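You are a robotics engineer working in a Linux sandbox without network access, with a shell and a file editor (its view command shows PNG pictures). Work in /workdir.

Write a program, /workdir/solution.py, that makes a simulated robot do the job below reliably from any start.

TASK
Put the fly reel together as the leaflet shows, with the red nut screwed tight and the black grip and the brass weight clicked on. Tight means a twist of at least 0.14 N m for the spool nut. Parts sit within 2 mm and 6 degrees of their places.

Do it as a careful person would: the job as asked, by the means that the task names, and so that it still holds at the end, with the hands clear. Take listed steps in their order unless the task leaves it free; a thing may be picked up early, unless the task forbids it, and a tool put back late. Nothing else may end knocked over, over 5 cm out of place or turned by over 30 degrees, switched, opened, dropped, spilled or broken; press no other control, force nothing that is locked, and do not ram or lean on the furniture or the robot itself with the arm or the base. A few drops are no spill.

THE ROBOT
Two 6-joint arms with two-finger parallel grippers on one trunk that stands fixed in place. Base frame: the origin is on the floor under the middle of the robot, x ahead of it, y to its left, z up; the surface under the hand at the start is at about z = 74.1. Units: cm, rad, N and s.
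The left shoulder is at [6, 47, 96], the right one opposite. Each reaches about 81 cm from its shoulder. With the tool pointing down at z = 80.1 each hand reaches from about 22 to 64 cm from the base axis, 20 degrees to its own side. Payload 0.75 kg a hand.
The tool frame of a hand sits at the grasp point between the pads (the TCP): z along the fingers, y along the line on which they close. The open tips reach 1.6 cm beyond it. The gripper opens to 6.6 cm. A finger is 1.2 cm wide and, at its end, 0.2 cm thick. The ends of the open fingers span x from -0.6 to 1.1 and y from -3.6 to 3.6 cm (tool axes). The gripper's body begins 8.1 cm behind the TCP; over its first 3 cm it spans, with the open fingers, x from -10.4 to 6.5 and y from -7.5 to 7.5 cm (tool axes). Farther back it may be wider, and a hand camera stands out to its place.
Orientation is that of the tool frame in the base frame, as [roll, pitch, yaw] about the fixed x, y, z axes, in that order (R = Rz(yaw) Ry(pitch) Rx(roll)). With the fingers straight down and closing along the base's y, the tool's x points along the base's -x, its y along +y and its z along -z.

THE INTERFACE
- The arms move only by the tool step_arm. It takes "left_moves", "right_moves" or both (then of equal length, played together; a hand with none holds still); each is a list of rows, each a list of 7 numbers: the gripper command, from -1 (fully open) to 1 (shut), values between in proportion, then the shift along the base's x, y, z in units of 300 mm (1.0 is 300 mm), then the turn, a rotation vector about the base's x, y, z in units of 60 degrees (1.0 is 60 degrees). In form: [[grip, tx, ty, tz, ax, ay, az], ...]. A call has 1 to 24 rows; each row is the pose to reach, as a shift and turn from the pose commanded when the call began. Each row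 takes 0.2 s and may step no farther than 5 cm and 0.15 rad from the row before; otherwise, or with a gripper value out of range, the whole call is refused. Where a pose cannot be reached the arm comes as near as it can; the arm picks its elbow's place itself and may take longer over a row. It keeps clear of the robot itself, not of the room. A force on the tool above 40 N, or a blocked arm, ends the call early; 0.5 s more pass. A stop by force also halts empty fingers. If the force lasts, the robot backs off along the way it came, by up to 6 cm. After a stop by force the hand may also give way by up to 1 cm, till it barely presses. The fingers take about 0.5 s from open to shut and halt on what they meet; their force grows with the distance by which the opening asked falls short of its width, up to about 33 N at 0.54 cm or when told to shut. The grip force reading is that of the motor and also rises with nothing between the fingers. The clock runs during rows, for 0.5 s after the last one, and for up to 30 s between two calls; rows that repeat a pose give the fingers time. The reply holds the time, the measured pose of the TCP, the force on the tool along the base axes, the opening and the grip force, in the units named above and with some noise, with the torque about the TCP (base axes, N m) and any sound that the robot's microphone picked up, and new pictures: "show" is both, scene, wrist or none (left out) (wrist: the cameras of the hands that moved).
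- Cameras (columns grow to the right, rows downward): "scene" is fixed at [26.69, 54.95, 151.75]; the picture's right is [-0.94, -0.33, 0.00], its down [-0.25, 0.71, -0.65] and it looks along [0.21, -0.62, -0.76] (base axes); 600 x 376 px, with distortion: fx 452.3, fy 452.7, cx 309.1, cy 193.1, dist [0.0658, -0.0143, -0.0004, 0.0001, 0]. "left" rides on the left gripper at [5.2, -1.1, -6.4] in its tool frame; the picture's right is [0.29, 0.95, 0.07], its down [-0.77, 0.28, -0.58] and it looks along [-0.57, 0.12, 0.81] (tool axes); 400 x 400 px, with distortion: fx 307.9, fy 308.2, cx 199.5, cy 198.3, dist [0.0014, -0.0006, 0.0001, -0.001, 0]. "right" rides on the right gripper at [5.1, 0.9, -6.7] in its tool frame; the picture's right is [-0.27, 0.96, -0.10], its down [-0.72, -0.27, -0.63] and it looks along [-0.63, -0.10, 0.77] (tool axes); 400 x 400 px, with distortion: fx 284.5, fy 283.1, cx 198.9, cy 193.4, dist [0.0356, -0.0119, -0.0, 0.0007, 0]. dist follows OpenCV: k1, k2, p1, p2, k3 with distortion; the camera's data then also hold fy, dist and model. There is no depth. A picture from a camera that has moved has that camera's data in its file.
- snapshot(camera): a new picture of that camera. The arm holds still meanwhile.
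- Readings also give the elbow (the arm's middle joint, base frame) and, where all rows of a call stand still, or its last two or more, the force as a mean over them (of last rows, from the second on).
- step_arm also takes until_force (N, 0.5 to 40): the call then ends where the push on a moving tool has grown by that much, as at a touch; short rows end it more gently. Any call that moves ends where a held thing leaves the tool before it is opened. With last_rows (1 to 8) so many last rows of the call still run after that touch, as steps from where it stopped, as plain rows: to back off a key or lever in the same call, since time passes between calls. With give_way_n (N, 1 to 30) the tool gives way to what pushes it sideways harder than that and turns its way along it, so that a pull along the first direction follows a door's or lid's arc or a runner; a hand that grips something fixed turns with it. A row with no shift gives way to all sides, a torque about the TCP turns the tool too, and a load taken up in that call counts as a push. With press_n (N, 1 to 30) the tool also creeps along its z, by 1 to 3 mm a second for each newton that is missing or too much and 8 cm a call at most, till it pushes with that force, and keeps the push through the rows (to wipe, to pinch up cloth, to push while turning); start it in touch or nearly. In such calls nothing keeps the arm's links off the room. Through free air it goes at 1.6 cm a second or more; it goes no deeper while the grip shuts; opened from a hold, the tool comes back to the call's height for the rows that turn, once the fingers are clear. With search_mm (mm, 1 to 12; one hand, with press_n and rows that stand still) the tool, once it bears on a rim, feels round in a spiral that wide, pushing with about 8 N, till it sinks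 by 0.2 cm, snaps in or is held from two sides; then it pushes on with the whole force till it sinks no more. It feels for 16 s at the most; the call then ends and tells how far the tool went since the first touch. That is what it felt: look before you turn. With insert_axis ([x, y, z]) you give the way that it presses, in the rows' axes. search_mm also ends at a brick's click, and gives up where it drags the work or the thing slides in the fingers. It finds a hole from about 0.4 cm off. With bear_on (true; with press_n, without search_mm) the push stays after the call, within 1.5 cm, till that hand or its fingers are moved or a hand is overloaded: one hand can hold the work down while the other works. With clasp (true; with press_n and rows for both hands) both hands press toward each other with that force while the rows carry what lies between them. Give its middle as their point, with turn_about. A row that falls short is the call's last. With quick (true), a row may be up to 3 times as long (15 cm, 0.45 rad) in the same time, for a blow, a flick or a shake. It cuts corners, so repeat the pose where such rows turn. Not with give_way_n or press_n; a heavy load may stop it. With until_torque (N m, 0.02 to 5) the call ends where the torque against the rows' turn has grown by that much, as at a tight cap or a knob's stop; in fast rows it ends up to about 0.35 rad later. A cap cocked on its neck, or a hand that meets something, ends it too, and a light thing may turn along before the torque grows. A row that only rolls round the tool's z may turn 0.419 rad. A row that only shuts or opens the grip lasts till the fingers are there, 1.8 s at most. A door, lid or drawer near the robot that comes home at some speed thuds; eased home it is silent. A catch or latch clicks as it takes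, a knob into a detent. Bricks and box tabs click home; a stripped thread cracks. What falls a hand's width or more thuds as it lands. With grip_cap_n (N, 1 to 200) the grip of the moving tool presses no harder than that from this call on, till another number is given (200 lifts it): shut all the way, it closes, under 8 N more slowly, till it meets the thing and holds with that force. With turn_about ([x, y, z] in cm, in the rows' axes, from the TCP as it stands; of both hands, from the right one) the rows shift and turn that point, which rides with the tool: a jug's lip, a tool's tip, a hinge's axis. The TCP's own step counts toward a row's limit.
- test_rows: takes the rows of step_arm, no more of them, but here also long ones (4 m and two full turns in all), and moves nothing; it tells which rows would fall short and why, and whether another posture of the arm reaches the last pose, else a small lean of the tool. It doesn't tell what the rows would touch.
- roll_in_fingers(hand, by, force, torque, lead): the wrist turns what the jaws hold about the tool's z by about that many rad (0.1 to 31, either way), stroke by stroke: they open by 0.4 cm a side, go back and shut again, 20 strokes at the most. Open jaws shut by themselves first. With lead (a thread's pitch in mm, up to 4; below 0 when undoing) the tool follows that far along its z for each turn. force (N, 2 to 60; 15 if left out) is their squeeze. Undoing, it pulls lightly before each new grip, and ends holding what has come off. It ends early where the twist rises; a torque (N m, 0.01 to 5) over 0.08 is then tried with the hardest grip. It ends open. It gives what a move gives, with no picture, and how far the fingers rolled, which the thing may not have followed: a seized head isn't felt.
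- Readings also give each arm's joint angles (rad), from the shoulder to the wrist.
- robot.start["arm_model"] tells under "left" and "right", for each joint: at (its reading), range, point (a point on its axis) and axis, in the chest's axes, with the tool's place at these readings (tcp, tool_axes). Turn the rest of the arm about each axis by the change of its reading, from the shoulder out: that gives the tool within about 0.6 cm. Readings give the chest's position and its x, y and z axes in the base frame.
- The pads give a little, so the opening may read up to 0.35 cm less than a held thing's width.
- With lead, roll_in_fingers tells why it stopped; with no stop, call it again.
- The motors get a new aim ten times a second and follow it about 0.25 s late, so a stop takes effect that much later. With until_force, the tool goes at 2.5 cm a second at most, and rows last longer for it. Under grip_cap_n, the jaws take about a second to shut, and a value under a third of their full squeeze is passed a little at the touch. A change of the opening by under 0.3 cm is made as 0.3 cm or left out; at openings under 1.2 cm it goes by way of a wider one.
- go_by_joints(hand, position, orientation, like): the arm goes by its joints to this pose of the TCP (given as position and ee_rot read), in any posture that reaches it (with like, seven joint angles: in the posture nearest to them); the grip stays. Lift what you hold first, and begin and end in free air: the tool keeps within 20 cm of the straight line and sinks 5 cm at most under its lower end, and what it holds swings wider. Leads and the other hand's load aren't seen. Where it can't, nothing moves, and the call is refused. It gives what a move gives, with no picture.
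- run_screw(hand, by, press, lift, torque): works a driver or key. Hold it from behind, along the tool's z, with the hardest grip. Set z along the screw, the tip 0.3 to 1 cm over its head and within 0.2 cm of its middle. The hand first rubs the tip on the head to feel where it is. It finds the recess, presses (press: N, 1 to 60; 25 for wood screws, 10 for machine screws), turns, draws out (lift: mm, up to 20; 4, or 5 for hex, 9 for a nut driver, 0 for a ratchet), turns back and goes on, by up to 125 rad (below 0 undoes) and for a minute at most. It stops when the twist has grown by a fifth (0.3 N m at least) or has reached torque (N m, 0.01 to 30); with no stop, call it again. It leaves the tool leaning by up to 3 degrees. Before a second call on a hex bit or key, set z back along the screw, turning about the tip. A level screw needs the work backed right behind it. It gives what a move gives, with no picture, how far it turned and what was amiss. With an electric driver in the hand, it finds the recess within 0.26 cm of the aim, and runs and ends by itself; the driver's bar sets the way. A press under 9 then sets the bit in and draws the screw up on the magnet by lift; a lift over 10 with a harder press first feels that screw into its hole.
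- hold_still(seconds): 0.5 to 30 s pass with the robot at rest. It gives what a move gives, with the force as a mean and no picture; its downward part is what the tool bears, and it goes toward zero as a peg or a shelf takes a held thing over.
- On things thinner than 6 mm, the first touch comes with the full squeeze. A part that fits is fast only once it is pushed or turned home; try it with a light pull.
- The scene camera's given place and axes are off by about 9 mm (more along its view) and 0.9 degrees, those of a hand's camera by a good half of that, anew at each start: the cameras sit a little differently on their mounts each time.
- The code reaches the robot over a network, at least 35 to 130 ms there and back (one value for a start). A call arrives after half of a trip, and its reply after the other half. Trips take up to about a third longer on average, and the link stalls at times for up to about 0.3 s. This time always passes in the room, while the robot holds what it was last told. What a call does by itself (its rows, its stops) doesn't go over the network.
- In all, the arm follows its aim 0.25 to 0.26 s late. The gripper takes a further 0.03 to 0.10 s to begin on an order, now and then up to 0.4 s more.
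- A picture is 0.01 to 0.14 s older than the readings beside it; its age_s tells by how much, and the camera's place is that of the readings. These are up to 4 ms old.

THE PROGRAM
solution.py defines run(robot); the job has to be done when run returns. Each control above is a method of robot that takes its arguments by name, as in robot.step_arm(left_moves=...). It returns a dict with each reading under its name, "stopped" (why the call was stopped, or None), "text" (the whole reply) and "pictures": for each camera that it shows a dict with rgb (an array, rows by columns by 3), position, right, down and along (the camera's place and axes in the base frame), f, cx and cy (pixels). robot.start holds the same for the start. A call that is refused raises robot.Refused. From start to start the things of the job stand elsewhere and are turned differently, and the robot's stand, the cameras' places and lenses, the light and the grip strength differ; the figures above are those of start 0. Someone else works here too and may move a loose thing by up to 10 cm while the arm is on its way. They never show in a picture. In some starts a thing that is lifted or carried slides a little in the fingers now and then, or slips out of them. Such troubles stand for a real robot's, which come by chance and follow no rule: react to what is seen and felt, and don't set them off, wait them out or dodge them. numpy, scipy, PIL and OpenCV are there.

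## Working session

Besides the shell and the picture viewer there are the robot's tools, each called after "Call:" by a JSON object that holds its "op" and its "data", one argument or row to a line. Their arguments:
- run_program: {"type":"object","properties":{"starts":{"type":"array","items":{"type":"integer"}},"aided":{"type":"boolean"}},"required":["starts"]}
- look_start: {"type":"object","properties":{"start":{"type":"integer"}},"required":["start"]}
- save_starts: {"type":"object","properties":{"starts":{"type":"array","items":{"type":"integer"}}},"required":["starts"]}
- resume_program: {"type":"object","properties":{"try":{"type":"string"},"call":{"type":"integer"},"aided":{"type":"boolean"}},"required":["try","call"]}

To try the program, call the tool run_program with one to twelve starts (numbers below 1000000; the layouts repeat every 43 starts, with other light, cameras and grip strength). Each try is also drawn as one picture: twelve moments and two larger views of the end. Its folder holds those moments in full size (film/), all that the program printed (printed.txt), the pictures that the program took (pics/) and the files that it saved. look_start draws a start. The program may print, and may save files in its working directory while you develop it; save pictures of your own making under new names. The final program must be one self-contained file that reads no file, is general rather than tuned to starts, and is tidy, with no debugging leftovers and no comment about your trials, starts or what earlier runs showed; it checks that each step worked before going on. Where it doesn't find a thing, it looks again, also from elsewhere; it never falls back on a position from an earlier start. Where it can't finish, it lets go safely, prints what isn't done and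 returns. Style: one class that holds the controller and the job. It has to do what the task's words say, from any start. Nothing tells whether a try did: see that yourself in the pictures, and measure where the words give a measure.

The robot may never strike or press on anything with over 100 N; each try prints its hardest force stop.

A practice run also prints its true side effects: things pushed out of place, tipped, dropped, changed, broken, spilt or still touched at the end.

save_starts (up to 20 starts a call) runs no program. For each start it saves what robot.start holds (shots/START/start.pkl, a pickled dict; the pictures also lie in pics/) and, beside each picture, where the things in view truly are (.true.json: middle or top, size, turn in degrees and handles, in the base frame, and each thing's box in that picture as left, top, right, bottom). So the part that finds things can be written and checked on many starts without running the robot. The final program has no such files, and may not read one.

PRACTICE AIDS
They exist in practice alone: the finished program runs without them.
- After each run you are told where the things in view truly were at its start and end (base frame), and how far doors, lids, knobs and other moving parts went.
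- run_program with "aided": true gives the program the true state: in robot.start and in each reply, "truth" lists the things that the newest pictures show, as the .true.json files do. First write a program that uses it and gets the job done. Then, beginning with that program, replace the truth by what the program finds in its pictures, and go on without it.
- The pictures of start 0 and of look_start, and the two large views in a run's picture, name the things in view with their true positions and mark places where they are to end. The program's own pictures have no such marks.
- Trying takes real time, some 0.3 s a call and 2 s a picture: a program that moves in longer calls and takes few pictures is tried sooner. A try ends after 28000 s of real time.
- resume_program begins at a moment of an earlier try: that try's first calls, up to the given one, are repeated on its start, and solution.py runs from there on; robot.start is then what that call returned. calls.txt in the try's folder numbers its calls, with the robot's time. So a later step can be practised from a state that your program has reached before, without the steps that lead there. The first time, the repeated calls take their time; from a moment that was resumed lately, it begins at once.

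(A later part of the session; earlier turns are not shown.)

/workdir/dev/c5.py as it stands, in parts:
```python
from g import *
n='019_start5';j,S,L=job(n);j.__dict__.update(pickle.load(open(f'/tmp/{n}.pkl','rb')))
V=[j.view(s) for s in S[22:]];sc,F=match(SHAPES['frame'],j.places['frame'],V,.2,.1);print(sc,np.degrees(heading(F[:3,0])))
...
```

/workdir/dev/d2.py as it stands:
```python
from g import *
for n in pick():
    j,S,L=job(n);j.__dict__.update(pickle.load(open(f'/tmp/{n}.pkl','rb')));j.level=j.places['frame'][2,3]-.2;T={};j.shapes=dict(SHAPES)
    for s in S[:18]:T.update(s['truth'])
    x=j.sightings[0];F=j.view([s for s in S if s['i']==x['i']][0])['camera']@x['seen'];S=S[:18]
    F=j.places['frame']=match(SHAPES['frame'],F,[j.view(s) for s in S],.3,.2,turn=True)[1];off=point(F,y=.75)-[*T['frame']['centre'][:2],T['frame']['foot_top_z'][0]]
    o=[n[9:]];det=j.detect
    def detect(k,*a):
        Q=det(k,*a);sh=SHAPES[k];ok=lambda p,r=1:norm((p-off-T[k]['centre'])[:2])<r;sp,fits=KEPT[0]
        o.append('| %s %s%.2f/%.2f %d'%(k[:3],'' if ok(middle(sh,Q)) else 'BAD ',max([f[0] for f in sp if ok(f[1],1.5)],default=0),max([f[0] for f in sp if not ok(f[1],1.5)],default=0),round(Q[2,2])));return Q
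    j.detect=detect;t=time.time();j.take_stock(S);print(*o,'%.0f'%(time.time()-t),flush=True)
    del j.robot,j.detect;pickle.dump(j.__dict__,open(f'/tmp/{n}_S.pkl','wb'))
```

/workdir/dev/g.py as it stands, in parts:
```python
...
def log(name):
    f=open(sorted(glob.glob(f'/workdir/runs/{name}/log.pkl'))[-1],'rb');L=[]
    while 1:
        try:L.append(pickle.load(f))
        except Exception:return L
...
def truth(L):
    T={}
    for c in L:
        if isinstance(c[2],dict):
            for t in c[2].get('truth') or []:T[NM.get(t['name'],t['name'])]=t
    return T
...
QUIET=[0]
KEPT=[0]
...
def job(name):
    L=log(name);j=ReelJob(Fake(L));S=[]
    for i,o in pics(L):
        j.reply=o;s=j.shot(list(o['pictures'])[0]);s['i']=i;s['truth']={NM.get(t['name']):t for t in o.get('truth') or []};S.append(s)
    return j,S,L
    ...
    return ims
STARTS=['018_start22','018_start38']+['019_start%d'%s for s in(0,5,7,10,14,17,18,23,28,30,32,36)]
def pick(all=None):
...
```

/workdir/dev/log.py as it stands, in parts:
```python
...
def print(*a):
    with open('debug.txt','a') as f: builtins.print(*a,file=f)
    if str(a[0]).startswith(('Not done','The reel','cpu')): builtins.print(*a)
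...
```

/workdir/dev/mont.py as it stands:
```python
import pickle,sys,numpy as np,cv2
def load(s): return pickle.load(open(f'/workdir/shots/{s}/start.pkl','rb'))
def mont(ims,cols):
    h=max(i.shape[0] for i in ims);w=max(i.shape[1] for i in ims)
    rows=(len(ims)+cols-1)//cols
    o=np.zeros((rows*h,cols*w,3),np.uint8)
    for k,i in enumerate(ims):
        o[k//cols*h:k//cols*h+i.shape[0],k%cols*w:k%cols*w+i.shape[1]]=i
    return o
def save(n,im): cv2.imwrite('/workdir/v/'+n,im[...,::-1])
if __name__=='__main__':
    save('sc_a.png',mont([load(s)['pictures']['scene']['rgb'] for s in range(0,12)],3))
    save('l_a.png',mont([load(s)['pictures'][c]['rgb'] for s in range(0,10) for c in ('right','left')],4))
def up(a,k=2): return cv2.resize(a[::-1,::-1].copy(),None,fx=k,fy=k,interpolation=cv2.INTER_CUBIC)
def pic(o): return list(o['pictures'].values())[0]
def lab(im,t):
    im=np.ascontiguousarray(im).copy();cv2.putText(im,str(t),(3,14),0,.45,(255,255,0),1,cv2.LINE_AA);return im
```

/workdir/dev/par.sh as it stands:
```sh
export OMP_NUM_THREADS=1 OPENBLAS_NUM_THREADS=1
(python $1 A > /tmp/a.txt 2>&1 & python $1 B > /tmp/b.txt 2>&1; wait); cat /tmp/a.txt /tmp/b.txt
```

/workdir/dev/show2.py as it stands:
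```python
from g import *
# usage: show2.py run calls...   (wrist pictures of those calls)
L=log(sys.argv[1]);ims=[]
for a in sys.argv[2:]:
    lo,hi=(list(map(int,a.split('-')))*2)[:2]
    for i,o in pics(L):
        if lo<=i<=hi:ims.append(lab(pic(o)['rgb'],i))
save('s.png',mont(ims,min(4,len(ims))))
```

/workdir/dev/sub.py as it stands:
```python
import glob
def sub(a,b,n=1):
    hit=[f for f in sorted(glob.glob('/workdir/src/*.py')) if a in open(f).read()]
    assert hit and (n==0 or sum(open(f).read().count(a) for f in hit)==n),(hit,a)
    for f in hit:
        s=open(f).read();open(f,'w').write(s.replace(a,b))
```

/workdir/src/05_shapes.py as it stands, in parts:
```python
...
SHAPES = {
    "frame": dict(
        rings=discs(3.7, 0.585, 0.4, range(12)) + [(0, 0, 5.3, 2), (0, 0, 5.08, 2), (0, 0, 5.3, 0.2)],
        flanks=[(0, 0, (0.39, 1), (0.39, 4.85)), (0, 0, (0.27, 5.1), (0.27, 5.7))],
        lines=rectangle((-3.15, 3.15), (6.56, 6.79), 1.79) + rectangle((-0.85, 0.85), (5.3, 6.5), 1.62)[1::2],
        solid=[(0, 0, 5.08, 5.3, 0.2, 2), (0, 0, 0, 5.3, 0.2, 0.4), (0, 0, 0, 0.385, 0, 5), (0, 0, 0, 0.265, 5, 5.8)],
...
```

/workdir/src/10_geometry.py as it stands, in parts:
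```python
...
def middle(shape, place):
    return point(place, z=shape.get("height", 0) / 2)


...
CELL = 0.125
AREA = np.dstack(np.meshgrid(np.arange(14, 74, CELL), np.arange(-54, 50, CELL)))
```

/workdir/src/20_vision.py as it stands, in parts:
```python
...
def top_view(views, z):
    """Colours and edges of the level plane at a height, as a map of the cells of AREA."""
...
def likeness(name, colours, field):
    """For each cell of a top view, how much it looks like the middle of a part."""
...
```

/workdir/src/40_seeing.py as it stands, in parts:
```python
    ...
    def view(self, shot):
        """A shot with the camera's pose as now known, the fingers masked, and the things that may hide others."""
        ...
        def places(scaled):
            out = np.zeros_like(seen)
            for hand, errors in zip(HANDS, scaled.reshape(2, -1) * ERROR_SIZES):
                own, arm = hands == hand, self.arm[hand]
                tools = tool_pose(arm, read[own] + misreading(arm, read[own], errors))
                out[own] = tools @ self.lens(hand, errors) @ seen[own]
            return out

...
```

```bash
cd /workdir/dev && python - <<'E'
from sub import sub
sub('''        dark *= cv2.erode((field != 0).astype(np.uint8), np.ones((13, 13)), borderValue=0)
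''','''        dark *= cv2.erode(shown.astype(np.uint8), np.ones((9, 9)), borderValue=0)
''')
sub('def likeness(name, colours, field):','def likeness(name, colours, field, shown):')
sub('field / (total + 0.03)\n','field / (total + 0.03), total > 0.01\n')
sub('"""Colours and edges of the level plane at a height, as a map of the cells of AREA."""','"""Colours and edges of the level plane at a height, and where it shows, as maps of the cells of AREA."""')
E
sh par.sh d2.py; sed -n '1,/===== nut/p' ../runs/022_start0/debug.txt | cut -c1-200 | grep -v "lower\| frame [lr]" 
```

```text
22 | spo 0.81/0.22 1 | gea 0.70/0.37 1 | was 0.63/0.27 1 | nut 0.76/0.01 1 | bea 0.62/0.36 1 | wei 0.71/0.24 1 | gri 0.58/0.23 0 19
0 | spo 0.73/0.21 1 | gea 0.77/0.34 1 | was 0.66/0.29 1 | nut 0.78/-0.11 1 | bea 0.69/0.29 1 | wei 0.72/0.18 1 | gri 0.88/0.75 0 20
7 | spo 0.81/0.23 1 | gea 0.70/0.30 1 | was 0.54/0.26 1 | nut 0.79/-0.01 1 | bea 0.53/0.34 1 | wei 0.67/0.24 1 | gri 0.74/0.45 0 21
14 | spo 0.73/0.22 1 | gea 0.68/0.31 1 | was 0.43/0.29 1 | nut 0.58/-0.02 1 | bea 0.59/0.38 1 | wei 0.64/0.25 1 | gri 0.82/0.69 0 19
18 | spo 0.81/0.19 1 | gea 0.75/0.35 1 | was 0.63/0.28 1 | nut 0.76/0.00 1 | bea 0.77/0.36 1 | wei 0.71/0.24 1 | gri 0.67/0.32 0 19
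28 | spo 0.76/0.23 1 | gea 0.73/0.37 1 | was 0.64/0.31 1 | nut 0.59/0.08 1 | bea 0.68/0.40 1 | wei 0.76/0.25 1 | gri 0.73/0.69 0 20
32 | spo 0.79/0.25 1 | gea 0.61/0.37 1 | was 0.66/0.33 1 | nut 0.79/-0.04 1 | bea 0.77/0.31 1 | wei 0.57/0.24 1 | gri 0.90/0.43 0 20
38 | spo 0.77/0.21 1 | gea 0.70/0.30 1 | was 0.52/0.24 1 | nut 0.77/-0.16 1 | bea 0.77/0.36 1 | wei 0.54/0.16 1 | gri BAD 0.70/0.85 0 20
5 | spo 0.79/0.23 1 | gea 0.71/0.32 1 | was 0.53/0.28 1 | nut 0.78/-0.04 1 | bea 0.72/0.47 1 | wei 0.80/0.21 1 | gri 0.75/0.60 0 19
10 | spo 0.75/0.24 1 | gea 0.53/0.32 1 | was 0.56/0.29 1 | nut 0.75/-0.04 1 | bea 0.66/0.48 1 | wei 0.77/0.32 1 | gri 0.91/0.41 0 19
17 | spo 0.75/0.27 1 | gea 0.58/0.34 1 | was 0.47/0.31 1 | nut 0.80/0.01 1 | bea 0.78/0.46 1 | wei 0.74/0.25 1 | gri 0.84/0.33 0 20
23 | spo 0.80/0.24 1 | gea 0.72/0.34 1 | was 0.60/0.32 1 | nut 0.80/-0.00 1 | bea 0.72/0.28 1 | wei 0.74/0.29 1 | gri 0.88/0.37 0 18
30 | spo 0.80/0.21 1 | gea 0.68/0.29 1 | was 0.56/0.28 1 | nut 0.76/-0.09 1 | bea 0.65/0.35 1 | wei 0.72/0.26 1 | gri 0.70/0.19 0 19
36 | spo 0.76/0.24 1 | gea 0.66/0.31 1 | was 0.58/0.27 1 | nut 0.66/-0.09 1 | bea 0.56/0.32 1 | wei 0.44/0.28 1 | gri 0.98/0.85 0 20
36 frame not seen 0.28 0.92
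41 frame not seen 0.26 1.00
46 leaflet 240 324
46 mat 0.44
46 rest 0.60
46 spool [[0.7, 0.77, 53.77, -19.27, 76.52, 1.0]]
46 | TRUE spool [0.57 0.43 0.02] tilt 0/0 dyaw 1
46 gear [[0.71, 0.87, 42.42, 20.13, 76.4, 1.0]]
46 | TRUE gear [0.32 0.33 0.2 ] tilt 0/0
46 washer [[0.6, 0.78, 35.74, 19.55, 75.96, 1.0], [0.5, 0.78, 35.74, 19.55, 75.96, 1.0]]
46 | TRUE washer [ 0.44  0.35 -0.14] tilt 0/0
46 nut [[0.76, 0.78, 56.44, -6.71, 75.07, 1.0], [0.65, 0.78, 56.44, -6.71, 75.07, 1.0]]
46 | TRUE nut [ 0.44  0.49 -0.03] tilt 0/0
46 bearing [[0.69, 0.7, 44.74, 26.3, 75.02, 1.0], [0.54, 0.69, 44.74, 26.29, 75.05, 1.0]]
46 | TRUE bearing [0.34 0.4  0.02] tilt 0/0
46 weight [[0.75, 0.74, 35.3, -24.13, 74.98, 1.0]]
46 | TRUE weight [ 0.6   0.37 -0.02] tilt 0/0
46 grip [[0.66, 0.59, 39.56, -24.66, 75.25, 0.07], [0.53, 0.59, 39.57, -24.66, 75.24, 0.07]]
46 | TRUE grip [ 0.56  0.34 -0.05] tilt 86/86
46 survey 17.36 19 | TRUE frame [ 0.32  0.46 -0.18] tilt 0/0 dyaw 0
46 station 7.81 1.30
46 move frame 2.18 left [44.47  1.78 79.45] [ 0.15 -0.15 -0.98] [36.78  3.92 79.53] [ 0.15 -0.15 -0.98]
47 track frame 0.79 [0.74] [-0.06  0.03 -0.02] | TRUE frame [ 0.26  0.49 -0.2 ] tilt 0/0 dyaw 0
48 track frame 0.81 [0.75 0.65] [ 0.01 -0.02  0.02] | TRUE frame [ 0.28  0.47 -0.18] tilt 0/0 dyaw 0
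49 track frame 0.84 [0.65 0.56] [ 0.   -0.01 -0.  ] | TRUE frame [ 0.28  0.47 -0.18] tilt 0/0 dyaw 0
49 pick [-0.11 -0.01 -0.02]
50 grasp frame 0.71 33.40
52 inspect frame 0.85 0.85 [-0.11 -0.01  0.01] [ 0.29  0.05 -0.07] | TRUE frame [ 0.31  0.35 -0.17] tilt 0/0 dyaw 1
63 track frame 0.79 [1.   0.99] [ 0.03 -0.    0.02] | TRUE frame [ 0.37  0.35 -0.13] tilt 0/0 dyaw 1
63 ===== washer t 188.50 cpu 46.50
65 locate washer 0.85 | TRUE washer [ 0.34  0.36 -0.22] tilt 0/0
65 plan washer 12.32 left [35.92 19.56 77.23] [ 0.  0. -1.] [36.98  3.81 76.22] [ 0. -0. -1.]
66 track washer 0.85 [1.] [-0.01 -0.01  0.05] | TRUE washer [ 0.33  0.35 -0.17] tilt 0/0
67 track washer 0.83 [1. 1.] [ 0.03  0.   -0.07] | TRUE washer [ 0.35  0.35 -0.25] tilt 0/0
68 track washer 0.47 [1. 1.] [ 0.07  0.01 -0.09] | TRUE washer [ 0.43  0.36 -0.34] tilt 0/0
69 pick [ 0.03 -0.04 -0.04]
70 grasp washer 4.47 33.00
72 inspect washer 0.88 0.88 [ 0.08  0.   -0.2 ] [ 0.28 -0.01  0.  ] | TRUE washer [ 0.36  0.38 -0.16] tilt 0/0
72 track frame 0.82 [0.45] [-0.   -0.02 -0.01] | TRUE frame [ 0.36  0.33 -0.13] tilt 0/0 dyaw 1
73 inspect washer 0.87 0.87 [ 0.01 -0.   -0.03] [-0.36 -0.07  0.  ] | TRUE washer [ 0.33  0.29 -0.18] tilt 0/0
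73 track frame 0.85 [0.48] [-0.04 -0.   -0.03] | TRUE frame [ 0.33  0.32 -0.17] tilt 0/0 dyaw 1
99 track frame 0.78 [0.96 0.97] [ 0.12 -0.04  0.01] | TRUE frame [ 0.34  0.39 -0.16] tilt 0/0 dyaw 1
99 gauge washer 0.85 [-0.02 -0.03 -0.01] [0.18 0.26] 0.00 | TRUE washer [ 0.36  0.3  -0.17] tilt 0/0
99 ===== gear t 237.00 cpu 48.97
101 locate gear 0.67 | TRUE gear [ 0.33  0.39 -0.09] tilt 0/0
101 plan gear 5.41 left [42.15 20.19 77.44] [-0. -0. -1.] [36.52  3.96 76.62] [-0.  0. -1.]
102 track gear 0.59 [1.] [ 0.17 -0.02  0.42] | TRUE gear [0.5  0.37 0.33] tilt 0/0
103 track gear 0.60 [1. 1.] [ 0.   -0.   -0.02] | TRUE gear [0.51 0.37 0.31] tilt 0/0
104 track gear 0.65 [1. 1.] [ 0.03  0.02 -0.05] | TRUE gear [0.54 0.39 0.26] tilt 0/0
105 pick [-0.06  0.04 -0.1 ]
106 grasp gear 3.40 32.90
   # 107 ['stopped in row 2 (left hand): the force on the tool passed its limit at 40 N (the readings are from after the stop); the commanded pose is now the measured one']
Setback: the left arm stopped (stopped in row 2 (left hand): the force on the tool passed its limit at 40 N (the readings are from after the stop); the commanded pose is now the measured one).
114 track frame 0.79 [1.   0.99] [0.01 0.02 0.  ] | TRUE frame [ 0.35  0.4  -0.16] tilt 0/0 dyaw 1
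116 track frame 0.80 [0.92 0.97] [-0.01 -0.03  0.  ] | TRUE frame [ 0.34  0.37 -0.15] tilt 0/0 dyaw 1
116 gauge gear 0.44 [-0.22  0.38  3.69] [-0.48  0.22] 0.00 | TRUE gear [ -4.86 -16.74   2.78] tilt 1/0
135 leaflet 164 245
135 mat 0.43
135 rest 0.61
135 spool [[0.72, 0.76, 53.68, -19.21, 76.48, 1.0]]
135 | TRUE spool [ 0.48  0.49 -0.02] tilt 0/0 dyaw 1
135 gear [[0.74, 0.86, 42.26, 21.29, 76.37, 1.0]]
135 | TRUE gear [0.26 0.39 0.17] tilt 0/0
135 nut [[0.77, 0.77, 56.29, -6.68, 75.09, 1.0], [0.65, 0.76, 56.3, -6.68, 75.09, 1.0]]
135 | TRUE nut [ 0.29  0.52 -0.01] tilt 0/0
135 bearing [[0.67, 0.68, 44.68, 26.29, 74.94, 1.0], [0.56, 0.66, 44.68, 26.27, 75.06, 1.0]]
135 | TRUE bearing [ 0.28  0.39 -0.06] tilt 0/0
135 weight [[0.74, 0.74, 35.3, -24.1, 74.83, 1.0]]
135 | TRUE weight [ 0.6   0.4  -0.17] tilt 0/0
135 grip [[0.59, 0.59, 39.27, -24.49, 75.02, 0.07], [0.52, 0.59, 39.27, -24.49, 75.02, 0.07]]
135 | TRUE grip [ 0.57  0.31 -0.18] tilt 86/85
138 locate gear 0.78 | TRUE gear [ 0.33  0.44 -0.15] tilt 0/0
138 plan gear 5.50 left [42.61 21.34 77.38] [ 0.  0. -1.] [37.07  3.8  76.63] [ 0. -0. -1.]
139 track gear 0.87 [1.] [-0.18 -0.06  0.29] | TRUE gear [0.15 0.38 0.13] tilt 0/0
140 track gear 0.89 [1. 1.] [ 0.01  0.01 -0.02] | TRUE gear [0.16 0.38 0.11] tilt 0/0
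141 track gear 0.85 [1. 1.] [ 0.03  0.02 -0.14] | TRUE gear [ 0.19  0.4  -0.02] tilt 0/0
142 pick [ 0.08 -0.    0.  ]
143 grasp gear 3.42 32.50
145 inspect gear 0.82 0.88 [ 0.03  0.   -0.01] [ 0.22  0.   -0.  ] | TRUE gear [0.28 0.41 0.03] tilt 0/0
145 track frame 0.80 [0.52] [-0.02  0.01  0.02] | TRUE frame [ 0.32  0.38 -0.13] tilt 0/0 dyaw 1
146 inspect gear 0.72 0.86 [-0.35  0.01  0.49] [ 6.32 -0.01  0.34] | TRUE gear [ 0.56  0.28 -0.39] tilt 6/0
146 track frame 0.83 [0.58] [-0.04  0.04 -0.14] | TRUE frame [ 0.28  0.42 -0.27] tilt 0/0 dyaw 1
169 track frame 0.78 [0.96 0.94] [-0.08  0.05  0.13] | TRUE frame [ 0.4   0.36 -0.14] tilt 0/0 dyaw 1
169 gauge gear 0.68 [-0.   -0.04  0.15] [-0.78  0.09] 0.00 | TRUE gear [ 0.31  0.37 -0.04] tilt 1/0
169 ===== bearing t 376.10 cpu 75.11
171 locate bearing 0.78 | TRUE bearing [ 0.31  0.46 -0.27] tilt 0/0
171 plan bearing 4.04 left [44.71 26.63 76.08] [ 0.    0.01 -1.  ] [36.65  4.26 77.51] [ 0.  0. -1.]
172 track bearing 0.02 [1.] [-0.73  0.39  0.28] | TRUE bearing [2.68 0.75 0.01] tilt 0/0
Setback: the bearing is not where it was.
178 track frame 0.80 [0.94 0.99] [-0.02 -0.   -0.02] | TRUE frame [ 0.38  0.35 -0.16] tilt 0/0 dyaw 1
180 track frame 0.81 [0.92 0.98] [ 0.02 -0.    0.04] | TRUE frame [ 0.4   0.35 -0.12] tilt 0/0 dyaw 1
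180 gauge bearing 0.20 [-0.11 -0.2   4.36] [2.39 1.61] 0.00 | TRUE bearing [ -4.83 -21.92   5.54] tilt 3/0
182 locate bearing 0.15 | TRUE bearing [ 4.51 -1.33  0.57] tilt 90/0
Setback: the bearing is not where it seemed to be.
186 track frame 0.80 [0.97 1.  ] [-0.04  0.04  0.03] | TRUE frame [ 0.36  0.38 -0.09] tilt 0/0 dyaw 1
188 track frame 0.79 [0.92 0.97] [-0.01 -0.03 -0.06] | TRUE frame [ 0.36  0.36 -0.15] tilt 0/0 dyaw 1
188 gauge bearing 0.18 [-0.23  0.08 -0.23] [-0.65  0.23] 0.37 | TRUE bearing [ -4.63 -21.78   0.92] tilt 1/0
207 leaflet 363 451
207 mat 0.44
207 rest 0.62
207 spool [[0.74, 0.76, 53.65, -19.2, 76.52, 1.0]]
207 | TRUE spool [0.45 0.5  0.02] tilt 0/0 dyaw 1
207 nut [[0.77, 0.74, 56.36, -6.68, 75.01, 1.0], [0.61, 0.74, 56.36, -6.69, 75.01, 1.0]]
207 | TRUE nut [ 0.36  0.52 -0.09] tilt 0/0
207 bearing [[0.68, 0.6, 41.65, 26.52, 74.74, 1.0], [0.51, 0.58, 41.57, 26.44, 75.02, 1.0]]
207 | TRUE bearing [ 0.35  0.52 -0.26] tilt 0/0
207 weight [[0.76, 0.75, 35.3, -24.14, 74.86, 1.0]]
207 | TRUE weight [ 0.6   0.36 -0.14] tilt 0/0
207 grip [[0.2, 0.34, 20.8, 18.39, 76.26, 0.07], [0.31, 0.22, 33.1, 21.71, 74.99, 0.07], [0.19, 0.25, 18.88, -28.16, 76.29, 0.07]]
207 | TRUE grip [-17.9   43.19   1.06] tilt 86/85
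210 locate bearing 0.80 | TRUE bearing [ 0.31  0.34 -0.22] tilt 1/0
210 plan bearing 4.32 left [41.75 26.1  76.13] [ 0. -0. -1.] [36.76  3.73 77.5 ] [ 0. -0. -1.]
211 track bearing 0.88 [1.] [-0.07  0.03  0.15] | TRUE bearing [ 0.24  0.37 -0.07] tilt 1/0
212 track bearing 0.87 [1. 1.] [ 0.04 -0.03 -0.13] | TRUE bearing [ 0.28  0.34 -0.21] tilt 1/0
213 track bearing 0.86 [1. 1.] [-0.06  0.06  0.18] | TRUE bearing [ 0.22  0.41 -0.03] tilt 0/0
214 pick [ 0.04 -0.04 -0.04]
215 grasp bearing 1.64 33.70
217 inspect bearing 0.73 0.72 [ 0.02 -0.01  0.03] [-0.2  -0.03  0.  ] | TRUE bearing [ 0.36  0.43 -0.13] tilt 0/0
217 track frame 0.81 [0.65] [-0.   -0.    0.01] | TRUE frame [ 0.36  0.36 -0.14] tilt 0/0 dyaw 1
218 inspect bearing 0.77 0.76 [-0.01 -0.    0.01] [ 0.22  0.04 -0.  ] | TRUE bearing [ 0.39  0.39 -0.13] tilt 0/0
218 track frame 0.82 [0.6] [ 0.01  0.02 -0.01] | TRUE frame [ 0.37  0.38 -0.14] tilt 0/0 dyaw 1
223 press 7.00 [0.02 0.02 3.61] [ 6.4 -9.3 14.3]
224 press 11.00 [0.02 0.02 3.6 ] [ 3.1 -4.  13.4]
225 press 15.00 [-0.01  0.02  3.47] [  5.7 -10.3  16.8]
226 press 19.00 [-0.04  0.05  3.26] [  6.8 -11.1  19.8]
227 press 19.00 [-0.05  0.08  3.02] [ 6.  -9.6 18.4]
228 press 19.00 [-0.07  0.08  2.8 ] [-0.2 -0.1 18.7]
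229 press 19.00 [-0.07  0.09  2.55] [ 3.1 -4.9 19.5]
230 press 19.00 [-0.06  0.09  2.21] [ 3.5 -5.7 19.1]
231 press 19.00 [-0.07  0.08  1.83] [ 4.9 -7.6 18.4]
232 press 19.00 [-0.06  0.09  1.43] [ 5.  -7.2 18.6]
233 press 19.00 [-0.07  0.12  1.03] [ 3.8 -7.2 18.7]
234 press 19.00 [-0.08  0.11  0.62] [ 5.7 -8.  18.9]
235 press 19.00 [-0.07  0.11  0.2 ] [ 5.6 -8.3 18.4]
236 press 19.00 [-0.09  0.09 -0.05] [ 4.6 -6.9 20.5]
237 press 19.00 [-0.07  0.07 -0.1 ] [ 2.6 -3.5 21.5]
242 track frame 0.81 [0.97 0.94] [-0.01  0.04 -0.03] | TRUE frame [ 0.36  0.31 -0.18] tilt 0/0 dyaw 1
242 gauge bearing 0.69 [-0.02  0.05 -0.  ] [-1.67  0.28] 0.00 | TRUE bearing [ 0.35  0.36 -0.18] tilt 2/1
244 track frame 0.83 [0.56] [-0.   -0.04  0.04] | TRUE frame [ 0.36  0.27 -0.15] tilt 0/0 dyaw 1
249 press 7.00 [ 0.02 -0.07 -0.11] [-0.6 -0.2  9.5]
250 press 11.00 [ 0.02 -0.07 -0.12] [ 2.9 -5.1 13. ]
255 track frame 0.81 [0.89 0.94] [0.01 0.05 0.01] | TRUE frame [ 0.37  0.31 -0.14] tilt 0/0 dyaw 1
255 gauge bearing 0.75 [-0.03  0.02  0.02] [-0.58 -1.09] 0.00 | TRUE bearing [ 0.34  0.36 -0.12] tilt 1/0
255 ===== spool t 551.90 cpu 104.75
258 locate spool 0.79 | TRUE spool [ 0.51  0.45 -0.16] tilt 0/0 dyaw 1
258 plan spool 1.81 right [ 54.01 -18.96  78.4 ] [-0.08 -0.08 -0.99] [36.63  3.62 79.78] [-0.    0.11 -0.99]
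260 track frame 0.79 [0.86] [-0.05  0.03  0.02] | TRUE frame [ 0.33  0.35 -0.12] tilt 0/0 dyaw 1
262 track spool 0.82 [0.88] [0.03 0.02 0.01] | TRUE spool [ 0.54  0.47 -0.15] tilt 0/0 dyaw 1
263 track spool 0.84 [0.88 0.85] [-0.01 -0.   -0.01] | TRUE spool [ 0.53  0.46 -0.16] tilt 0/0 dyaw 1
264 track spool 0.84 [0.85 0.77] [-0.02 -0.   -0.01] | TRUE spool [ 0.51  0.46 -0.18] tilt 0/0 dyaw 1
264 pick [-0.03  0.05 -0.09]
265 grasp spool 3.02 33.00
268 inspect spool 0.84 0.84 [-0.02  0.02 -0.01] [ 0.12 -0.19  0.01] | TRUE spool [ 0.4   0.34 -0.03] tilt 0/1 dyaw 0
269 inspect spool 0.85 0.85 [-0.  0.  0.] [0.02 0.02 0.  ] | TRUE spool [0.4  0.35 0.  ] tilt 0/1 dyaw 1
290 track frame 0.72 [0.55 0.47] [-0.   -0.06  0.11] | TRUE frame [ 0.42  0.3  -0.02] tilt 0/0 dyaw 1
290 gauge spool 0.82 [ 0.01 -0.04  0.12] [0.13 0.56] 0.00 | TRUE spool [0.34 0.32 0.05] tilt 1/0 dyaw 1
290 ===== nut t 617.60 cpu 108.64
```

```bash
cd /workdir/dev && python show2.py 022_start0 100-104 139-141 && python - <<'E'
from g import *
L=log('022_start0')
for i in range(103,110):
    o=L[i][2];print(i,L[i][0],L[i][3][-3:],o['left_position'],o['left_contact_force'],o['left_moment'],o['left_grip_width'],[(t['name'],t['centre'],t['yaw'],t['tilt']) for t in o.get('truth') or [] if t['name'] in('click gear','washer rest')])
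print(L[107][1])
E
```

```text
103 step_arm ['line', 'follow', 'send'] [42.04, 19.8, 80.61] [1.8, -2.3, 4.5] [0.2, 0.22, -0.03] 5.59 [('click gear', [42.1, 19.8, 76.2], -71.0, 0), ('washer rest', [41.7, 20.2, 75.2], 96.0, 0)]
104 step_arm ['line', 'follow', 'send'] [42.05, 19.7, 78.14] [2.5, -2.0, 4.9] [0.21, 0.23, -0.04] 5.59 [('click gear', [42.1, 19.8, 76.2], -71.0, 0), ('washer rest', [41.7, 20.2, 75.2], 96.0, 0)]
105 step_arm ['line', 'follow', 'send'] [42.01, 19.86, 77.97] [9.1, -7.5, -6.6] [0.02, -0.01, -0.03] 5.59 [('click gear', [42.1, 19.8, 76.2], -71.0, 0), ('washer rest', [41.7, 20.2, 75.2], 96.0, 0)]
106 step_arm ['grasp', 'set_jaws', 'send'] [42.04, 19.87, 78.02] [11.5, -7.4, 0.3] [0.1, 0.25, 0.04] 3.4 [('click gear', [42.1, 19.9, 76.2], -73.0, 0), ('washer rest', [41.7, 20.2, 75.2], 96.0, 0)]
107 step_arm ['line', 'follow', 'send'] [42.11, 19.83, 78.22] [0.7, 0.3, 0.8] [0.07, 0.0, -0.03] 0.0 [('click gear', [42.0, 20.9, 76.2], -71.0, 0), ('washer rest', [41.7, 20.2, 75.2], 96.0, 0)]
108 go_by_joints ['follow', 'send', 'settle'] [42.14, 19.81, 78.22] [1.9, -1.0, -1.1] [0.08, 0.13, -0.01] 0.0 [('click gear', [42.0, 20.9, 76.2], -71.0, 0), ('washer rest', [41.7, 20.2, 75.2], 96.0, 0)]
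109 go_by_joints ['attempt', 'let_go', 'settle'] [42.14, 19.81, 78.22] [0.5, -0.2, -1.2] [0.05, 0.09, -0.02] 0.0 [('click gear', [42.0, 20.9, 76.2], -71.0, 0), ('washer rest', [41.7, 20.2, 75.2], 96.0, 0)]
{'left_moves': [[1.0, 0.006815405523113564, -0.00981979253586817, 0.040631410591287914, -0.00333620008640798, -0.00669389864102653, -0.0020557765459096283], [1.0, 0.006064356395245814, -0.009338873215954635, 0.06788480548805893, -0.003770106037988482, -0.0069836624844069935, -0.002309816843238508], [1.0, 0.004815445280300897, -0.008486901341800272, 0.09471898097035023, -0.0039222989948732145, -0.006896691967122465, -0.0025719320504573257], [1.0, 0.003560367214133701, -0.007628713906520564, 0.12155086506251252, -0.004072419835517223, -0.006810991300915803, -0.002841592359862749], [1.0, 0.002299301163649403, -0.0067640979754227, 0.14837998423684506, -0.0042201213921034585, -0.006726757897864352, -0.003118709705076201]], 'show': 'none'}
```

View /workdir/v/s.png

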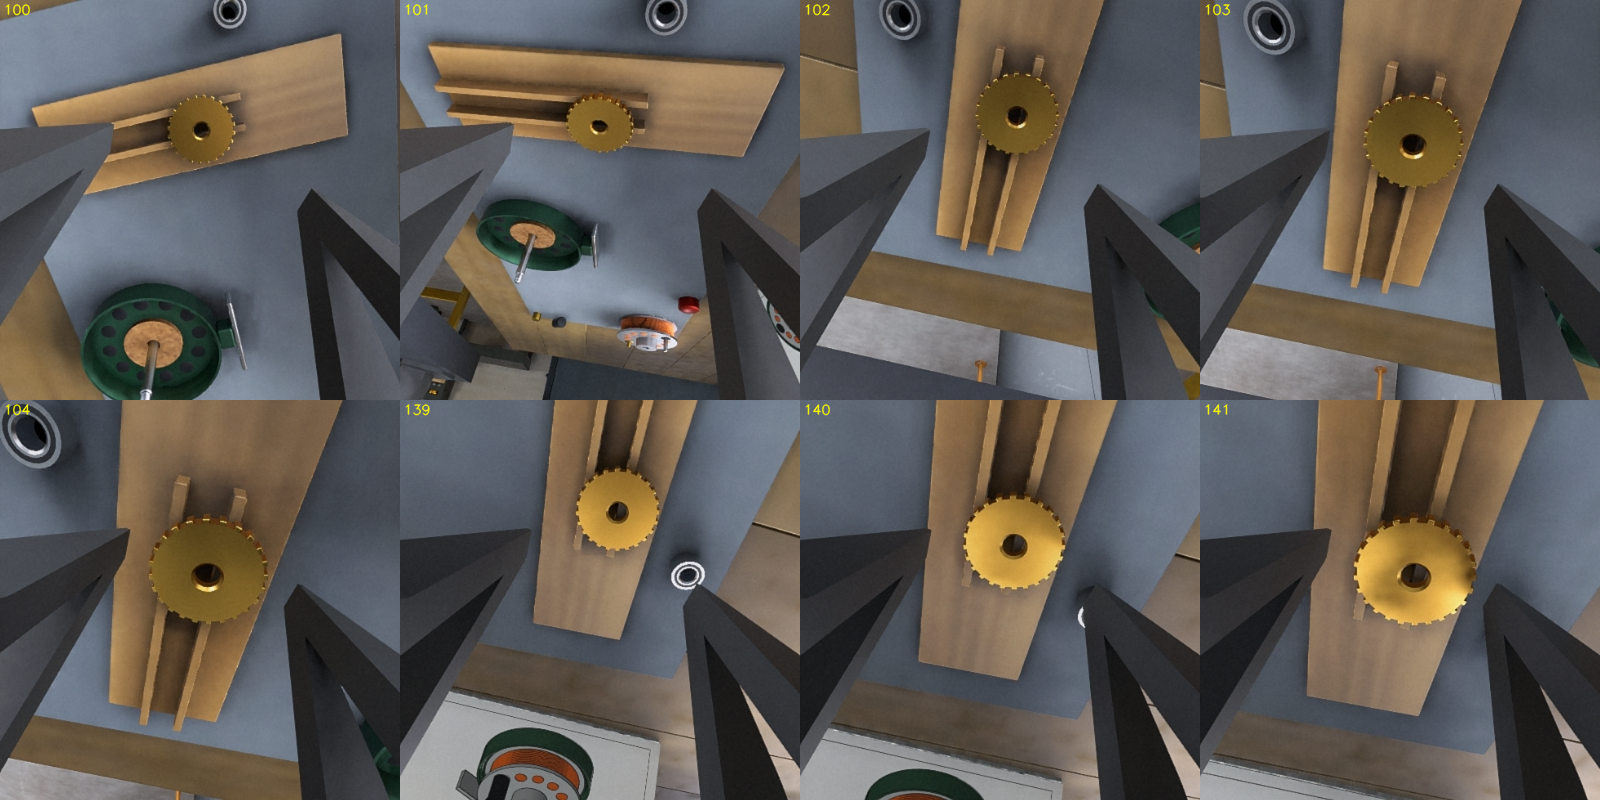

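```bash
cd /workdir/dev && cat > d3.py <<'E'
from g import *
ims=[]
for n in ['019_start0','019_start14','019_start28','018_start38','019_start36','019_start5']:
    QUIET[0]=1
    j,S,L=job(n);j.__dict__.update(pickle.load(open(f'/tmp/{n}_S.pkl','rb')));S=S[:18];j.places.pop('grip')
    V=[j.view(s) for s in S];maps={z:top_view(V,j.level+z) for z in(1.1,2.1)}
    j.detect('grip',V,maps);sp,fits=KEPT[0]
    print(n,truth(L)['grip']['centre'],[np.r_[f[:2],middle(SHAPES['grip'],f[2])].round(2).tolist() for f in fits if f[2] is not None])
    im=maps[1.1][0].clip(0,255).astype(np.uint8)
    for s,p in sp[:5]:
        c=tuple(((p[:2]-(14,-54))/CELL).astype(int).tolist());cv2.circle(im,c,16,(255,0,0),1);cv2.putText(im,'%.2f'%s,(c[0]+16,c[1]+int(12*(p[2]-j.level))),0,.45,(255,255,0))
    ims.append(im)
save('s.png',cv2.resize(mont(ims[:4],4),None,fx=.85,fy=.85))
E
python d3.py
```

```text
019_start0 [39.0, -25.0, 75.3] [[0.88, 0.63, 39.58, -24.61, 75.2], [0.76, 0.63, 39.63, -24.58, 75.13], [0.75, 0.11, 18.69, -43.8, 75.33], [0.74, 0.14, 18.53, -42.34, 76.68], [0.73, 0.11, 18.12, -41.36, 74.87], [0.72, 0.11, 18.51, -40.76, 76.72], [0.72, 0.25, 23.34, -44.06, 74.93], [0.72, 0.27, 23.12, -43.68, 75.89]]
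019_start14 [31.1, -10.0, 75.7] [[0.82, 0.42, 31.25, -9.9, 75.51], [0.77, 0.27, 30.73, -9.67, 76.25], [0.69, 0.15, 26.8, 44.67, 75.21], [0.69, 0.14, 26.34, 43.94, 76.54], [0.68, 0.24, 17.0, -22.26, 75.2], [0.67, 0.06, 17.51, -20.44, 76.0], [0.67, 0.1, 22.33, 38.78, 75.22], [0.67, 0.12, 22.33, 38.74, 76.29]]
019_start28 [31.3, -6.8, 75.1] [[0.73, 0.21, 31.32, -6.27, 74.98], [0.69, 0.17, 17.96, 11.43, 74.77], [0.69, 0.1, 18.31, -3.74, 75.18], [0.67, 0.22, 18.93, -3.57, 75.71], [0.65, 0.21, 17.01, 11.05, 76.13], [0.57, 0.17, 31.07, -6.2, 75.64]]
018_start38 [38.9, 14.7, 76.1] [[0.85, 0.18, 26.23, 22.29, 78.04], [0.85, 0.19, 27.42, 23.35, 75.7], [0.74, 0.25, 26.74, 34.44, 76.12], [0.72, 0.23, 26.63, 34.38, 76.69], [0.7, 0.23, 37.46, 14.98, 75.46], [0.66, 0.19, 29.12, 35.25, 76.53]]
019_start36 [42.9, -19.0, 74.2] [[0.98, 0.52, 43.38, -19.07, 74.21], [0.85, 0.49, 43.45, -19.11, 74.03]]
019_start5 [41.0, -33.7, 75.4] [[0.75, 0.51, 40.94, -33.77, 75.08], [0.6, 0.51, 40.94, -33.77, 75.08]]
```

View /workdir/v/s.png

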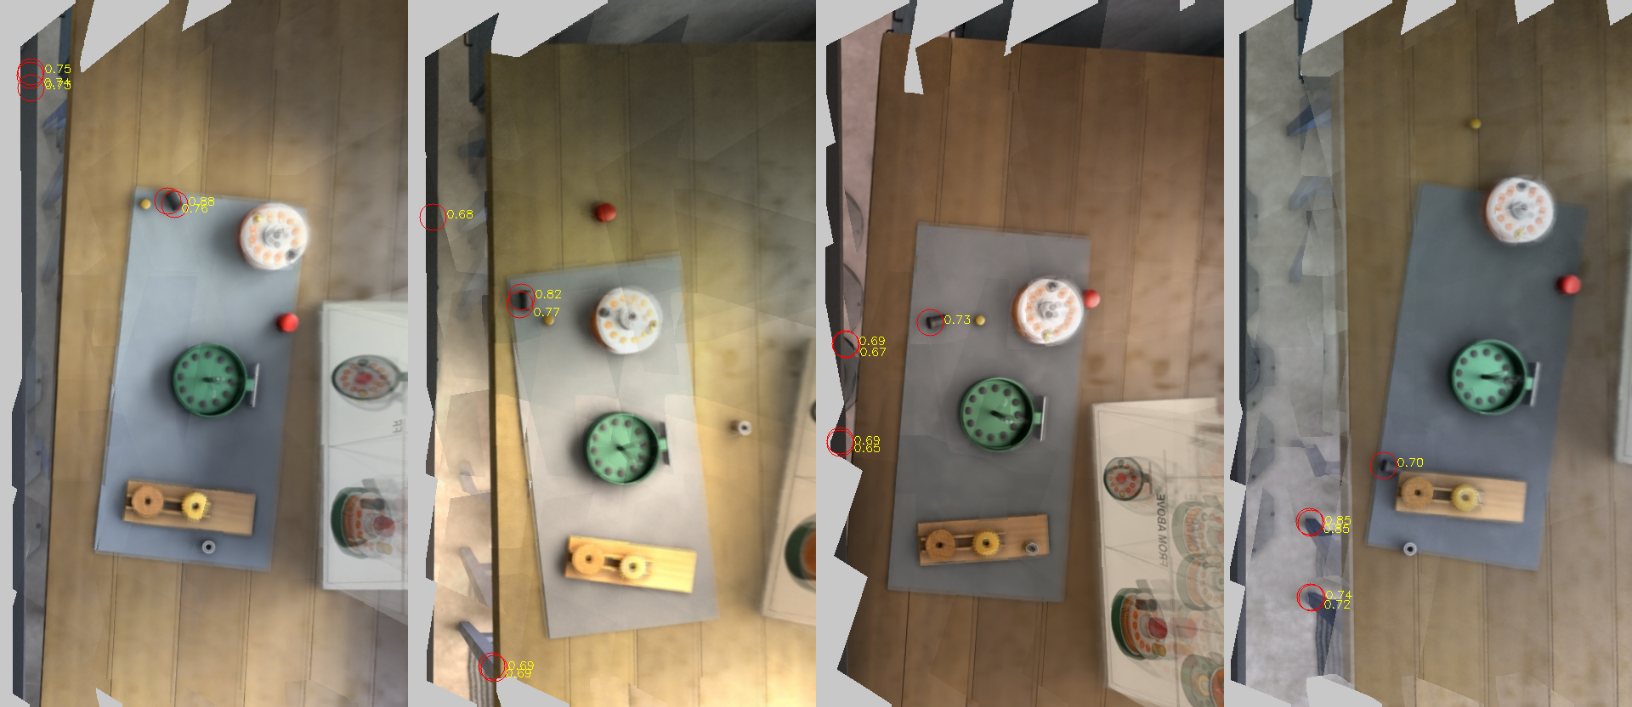

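```bash
cd /workdir/dev && python - <<'E'
import glob,json,numpy as np
o=[]
for d in sorted(glob.glob('/workdir/shots/*')):
    T={}
    for f in glob.glob(d+'/**/*.true.json',recursive=True):
        x=json.load(open(f));x=x if isinstance(x,list) else x.get('things',x)
        for t in x:T[t['name']]=t
    m=T.get('rubber work mat')
    if not m:print(d,list(T));continue
    a=np.radians(m['yaw']+90);near=m['centre'][0]-13*abs(np.cos(a))-27*abs(np.sin(a))
    o.append((round(min(t['centre'][0] for t in T.values() if t['name'] in('ball bearing','line spool','spool nut','crank grip','counterweight','reel frame'))-near,1),d.split('/')[-1]))
print(sorted(o))
E
```

```text
[(np.float64(-4.2), '6'), (np.float64(-2.6), '22'), (np.float64(-1.6), '4'), (np.float64(-0.6), '2'), (np.float64(-0.5), '35'), (np.float64(-0.0), '21'), (np.float64(1.0), '25'), (np.float64(1.0), '30'), (np.float64(1.1), '9'), (np.float64(1.2), '3'), (np.float64(1.8), '20'), (np.float64(1.8), '26'), (np.float64(2.0), '37'), (np.float64(2.1), '18'), (np.float64(2.2), '16'), (np.float64(2.3), '36'), (np.float64(2.5), '14'), (np.float64(2.7), '1'), (np.float64(2.9), '8'), (np.float64(3.1), '29'), (np.float64(3.1), '39'), (np.float64(3.4), '27'), (np.float64(3.5), '17'), (np.float64(3.7), '38'), (np.float64(4.3), '23'), (np.float64(4.4), '15'), (np.float64(4.4), '24'), (np.float64(4.6), '13'), (np.float64(4.9), '10'), (np.float64(5.2), '7'), (np.float64(5.5), '31'), (np.float64(5.5), '5'), (np.float64(5.8), '12'), (np.float64(5.9), '33'), (np.float64(6.3), '19'), (np.float64(6.9), '0'), (np.float64(7.2), '11'), (np.float64(7.3), '28'), (np.float64(7.6), '32'), (np.float64(11.3), '34')]
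```

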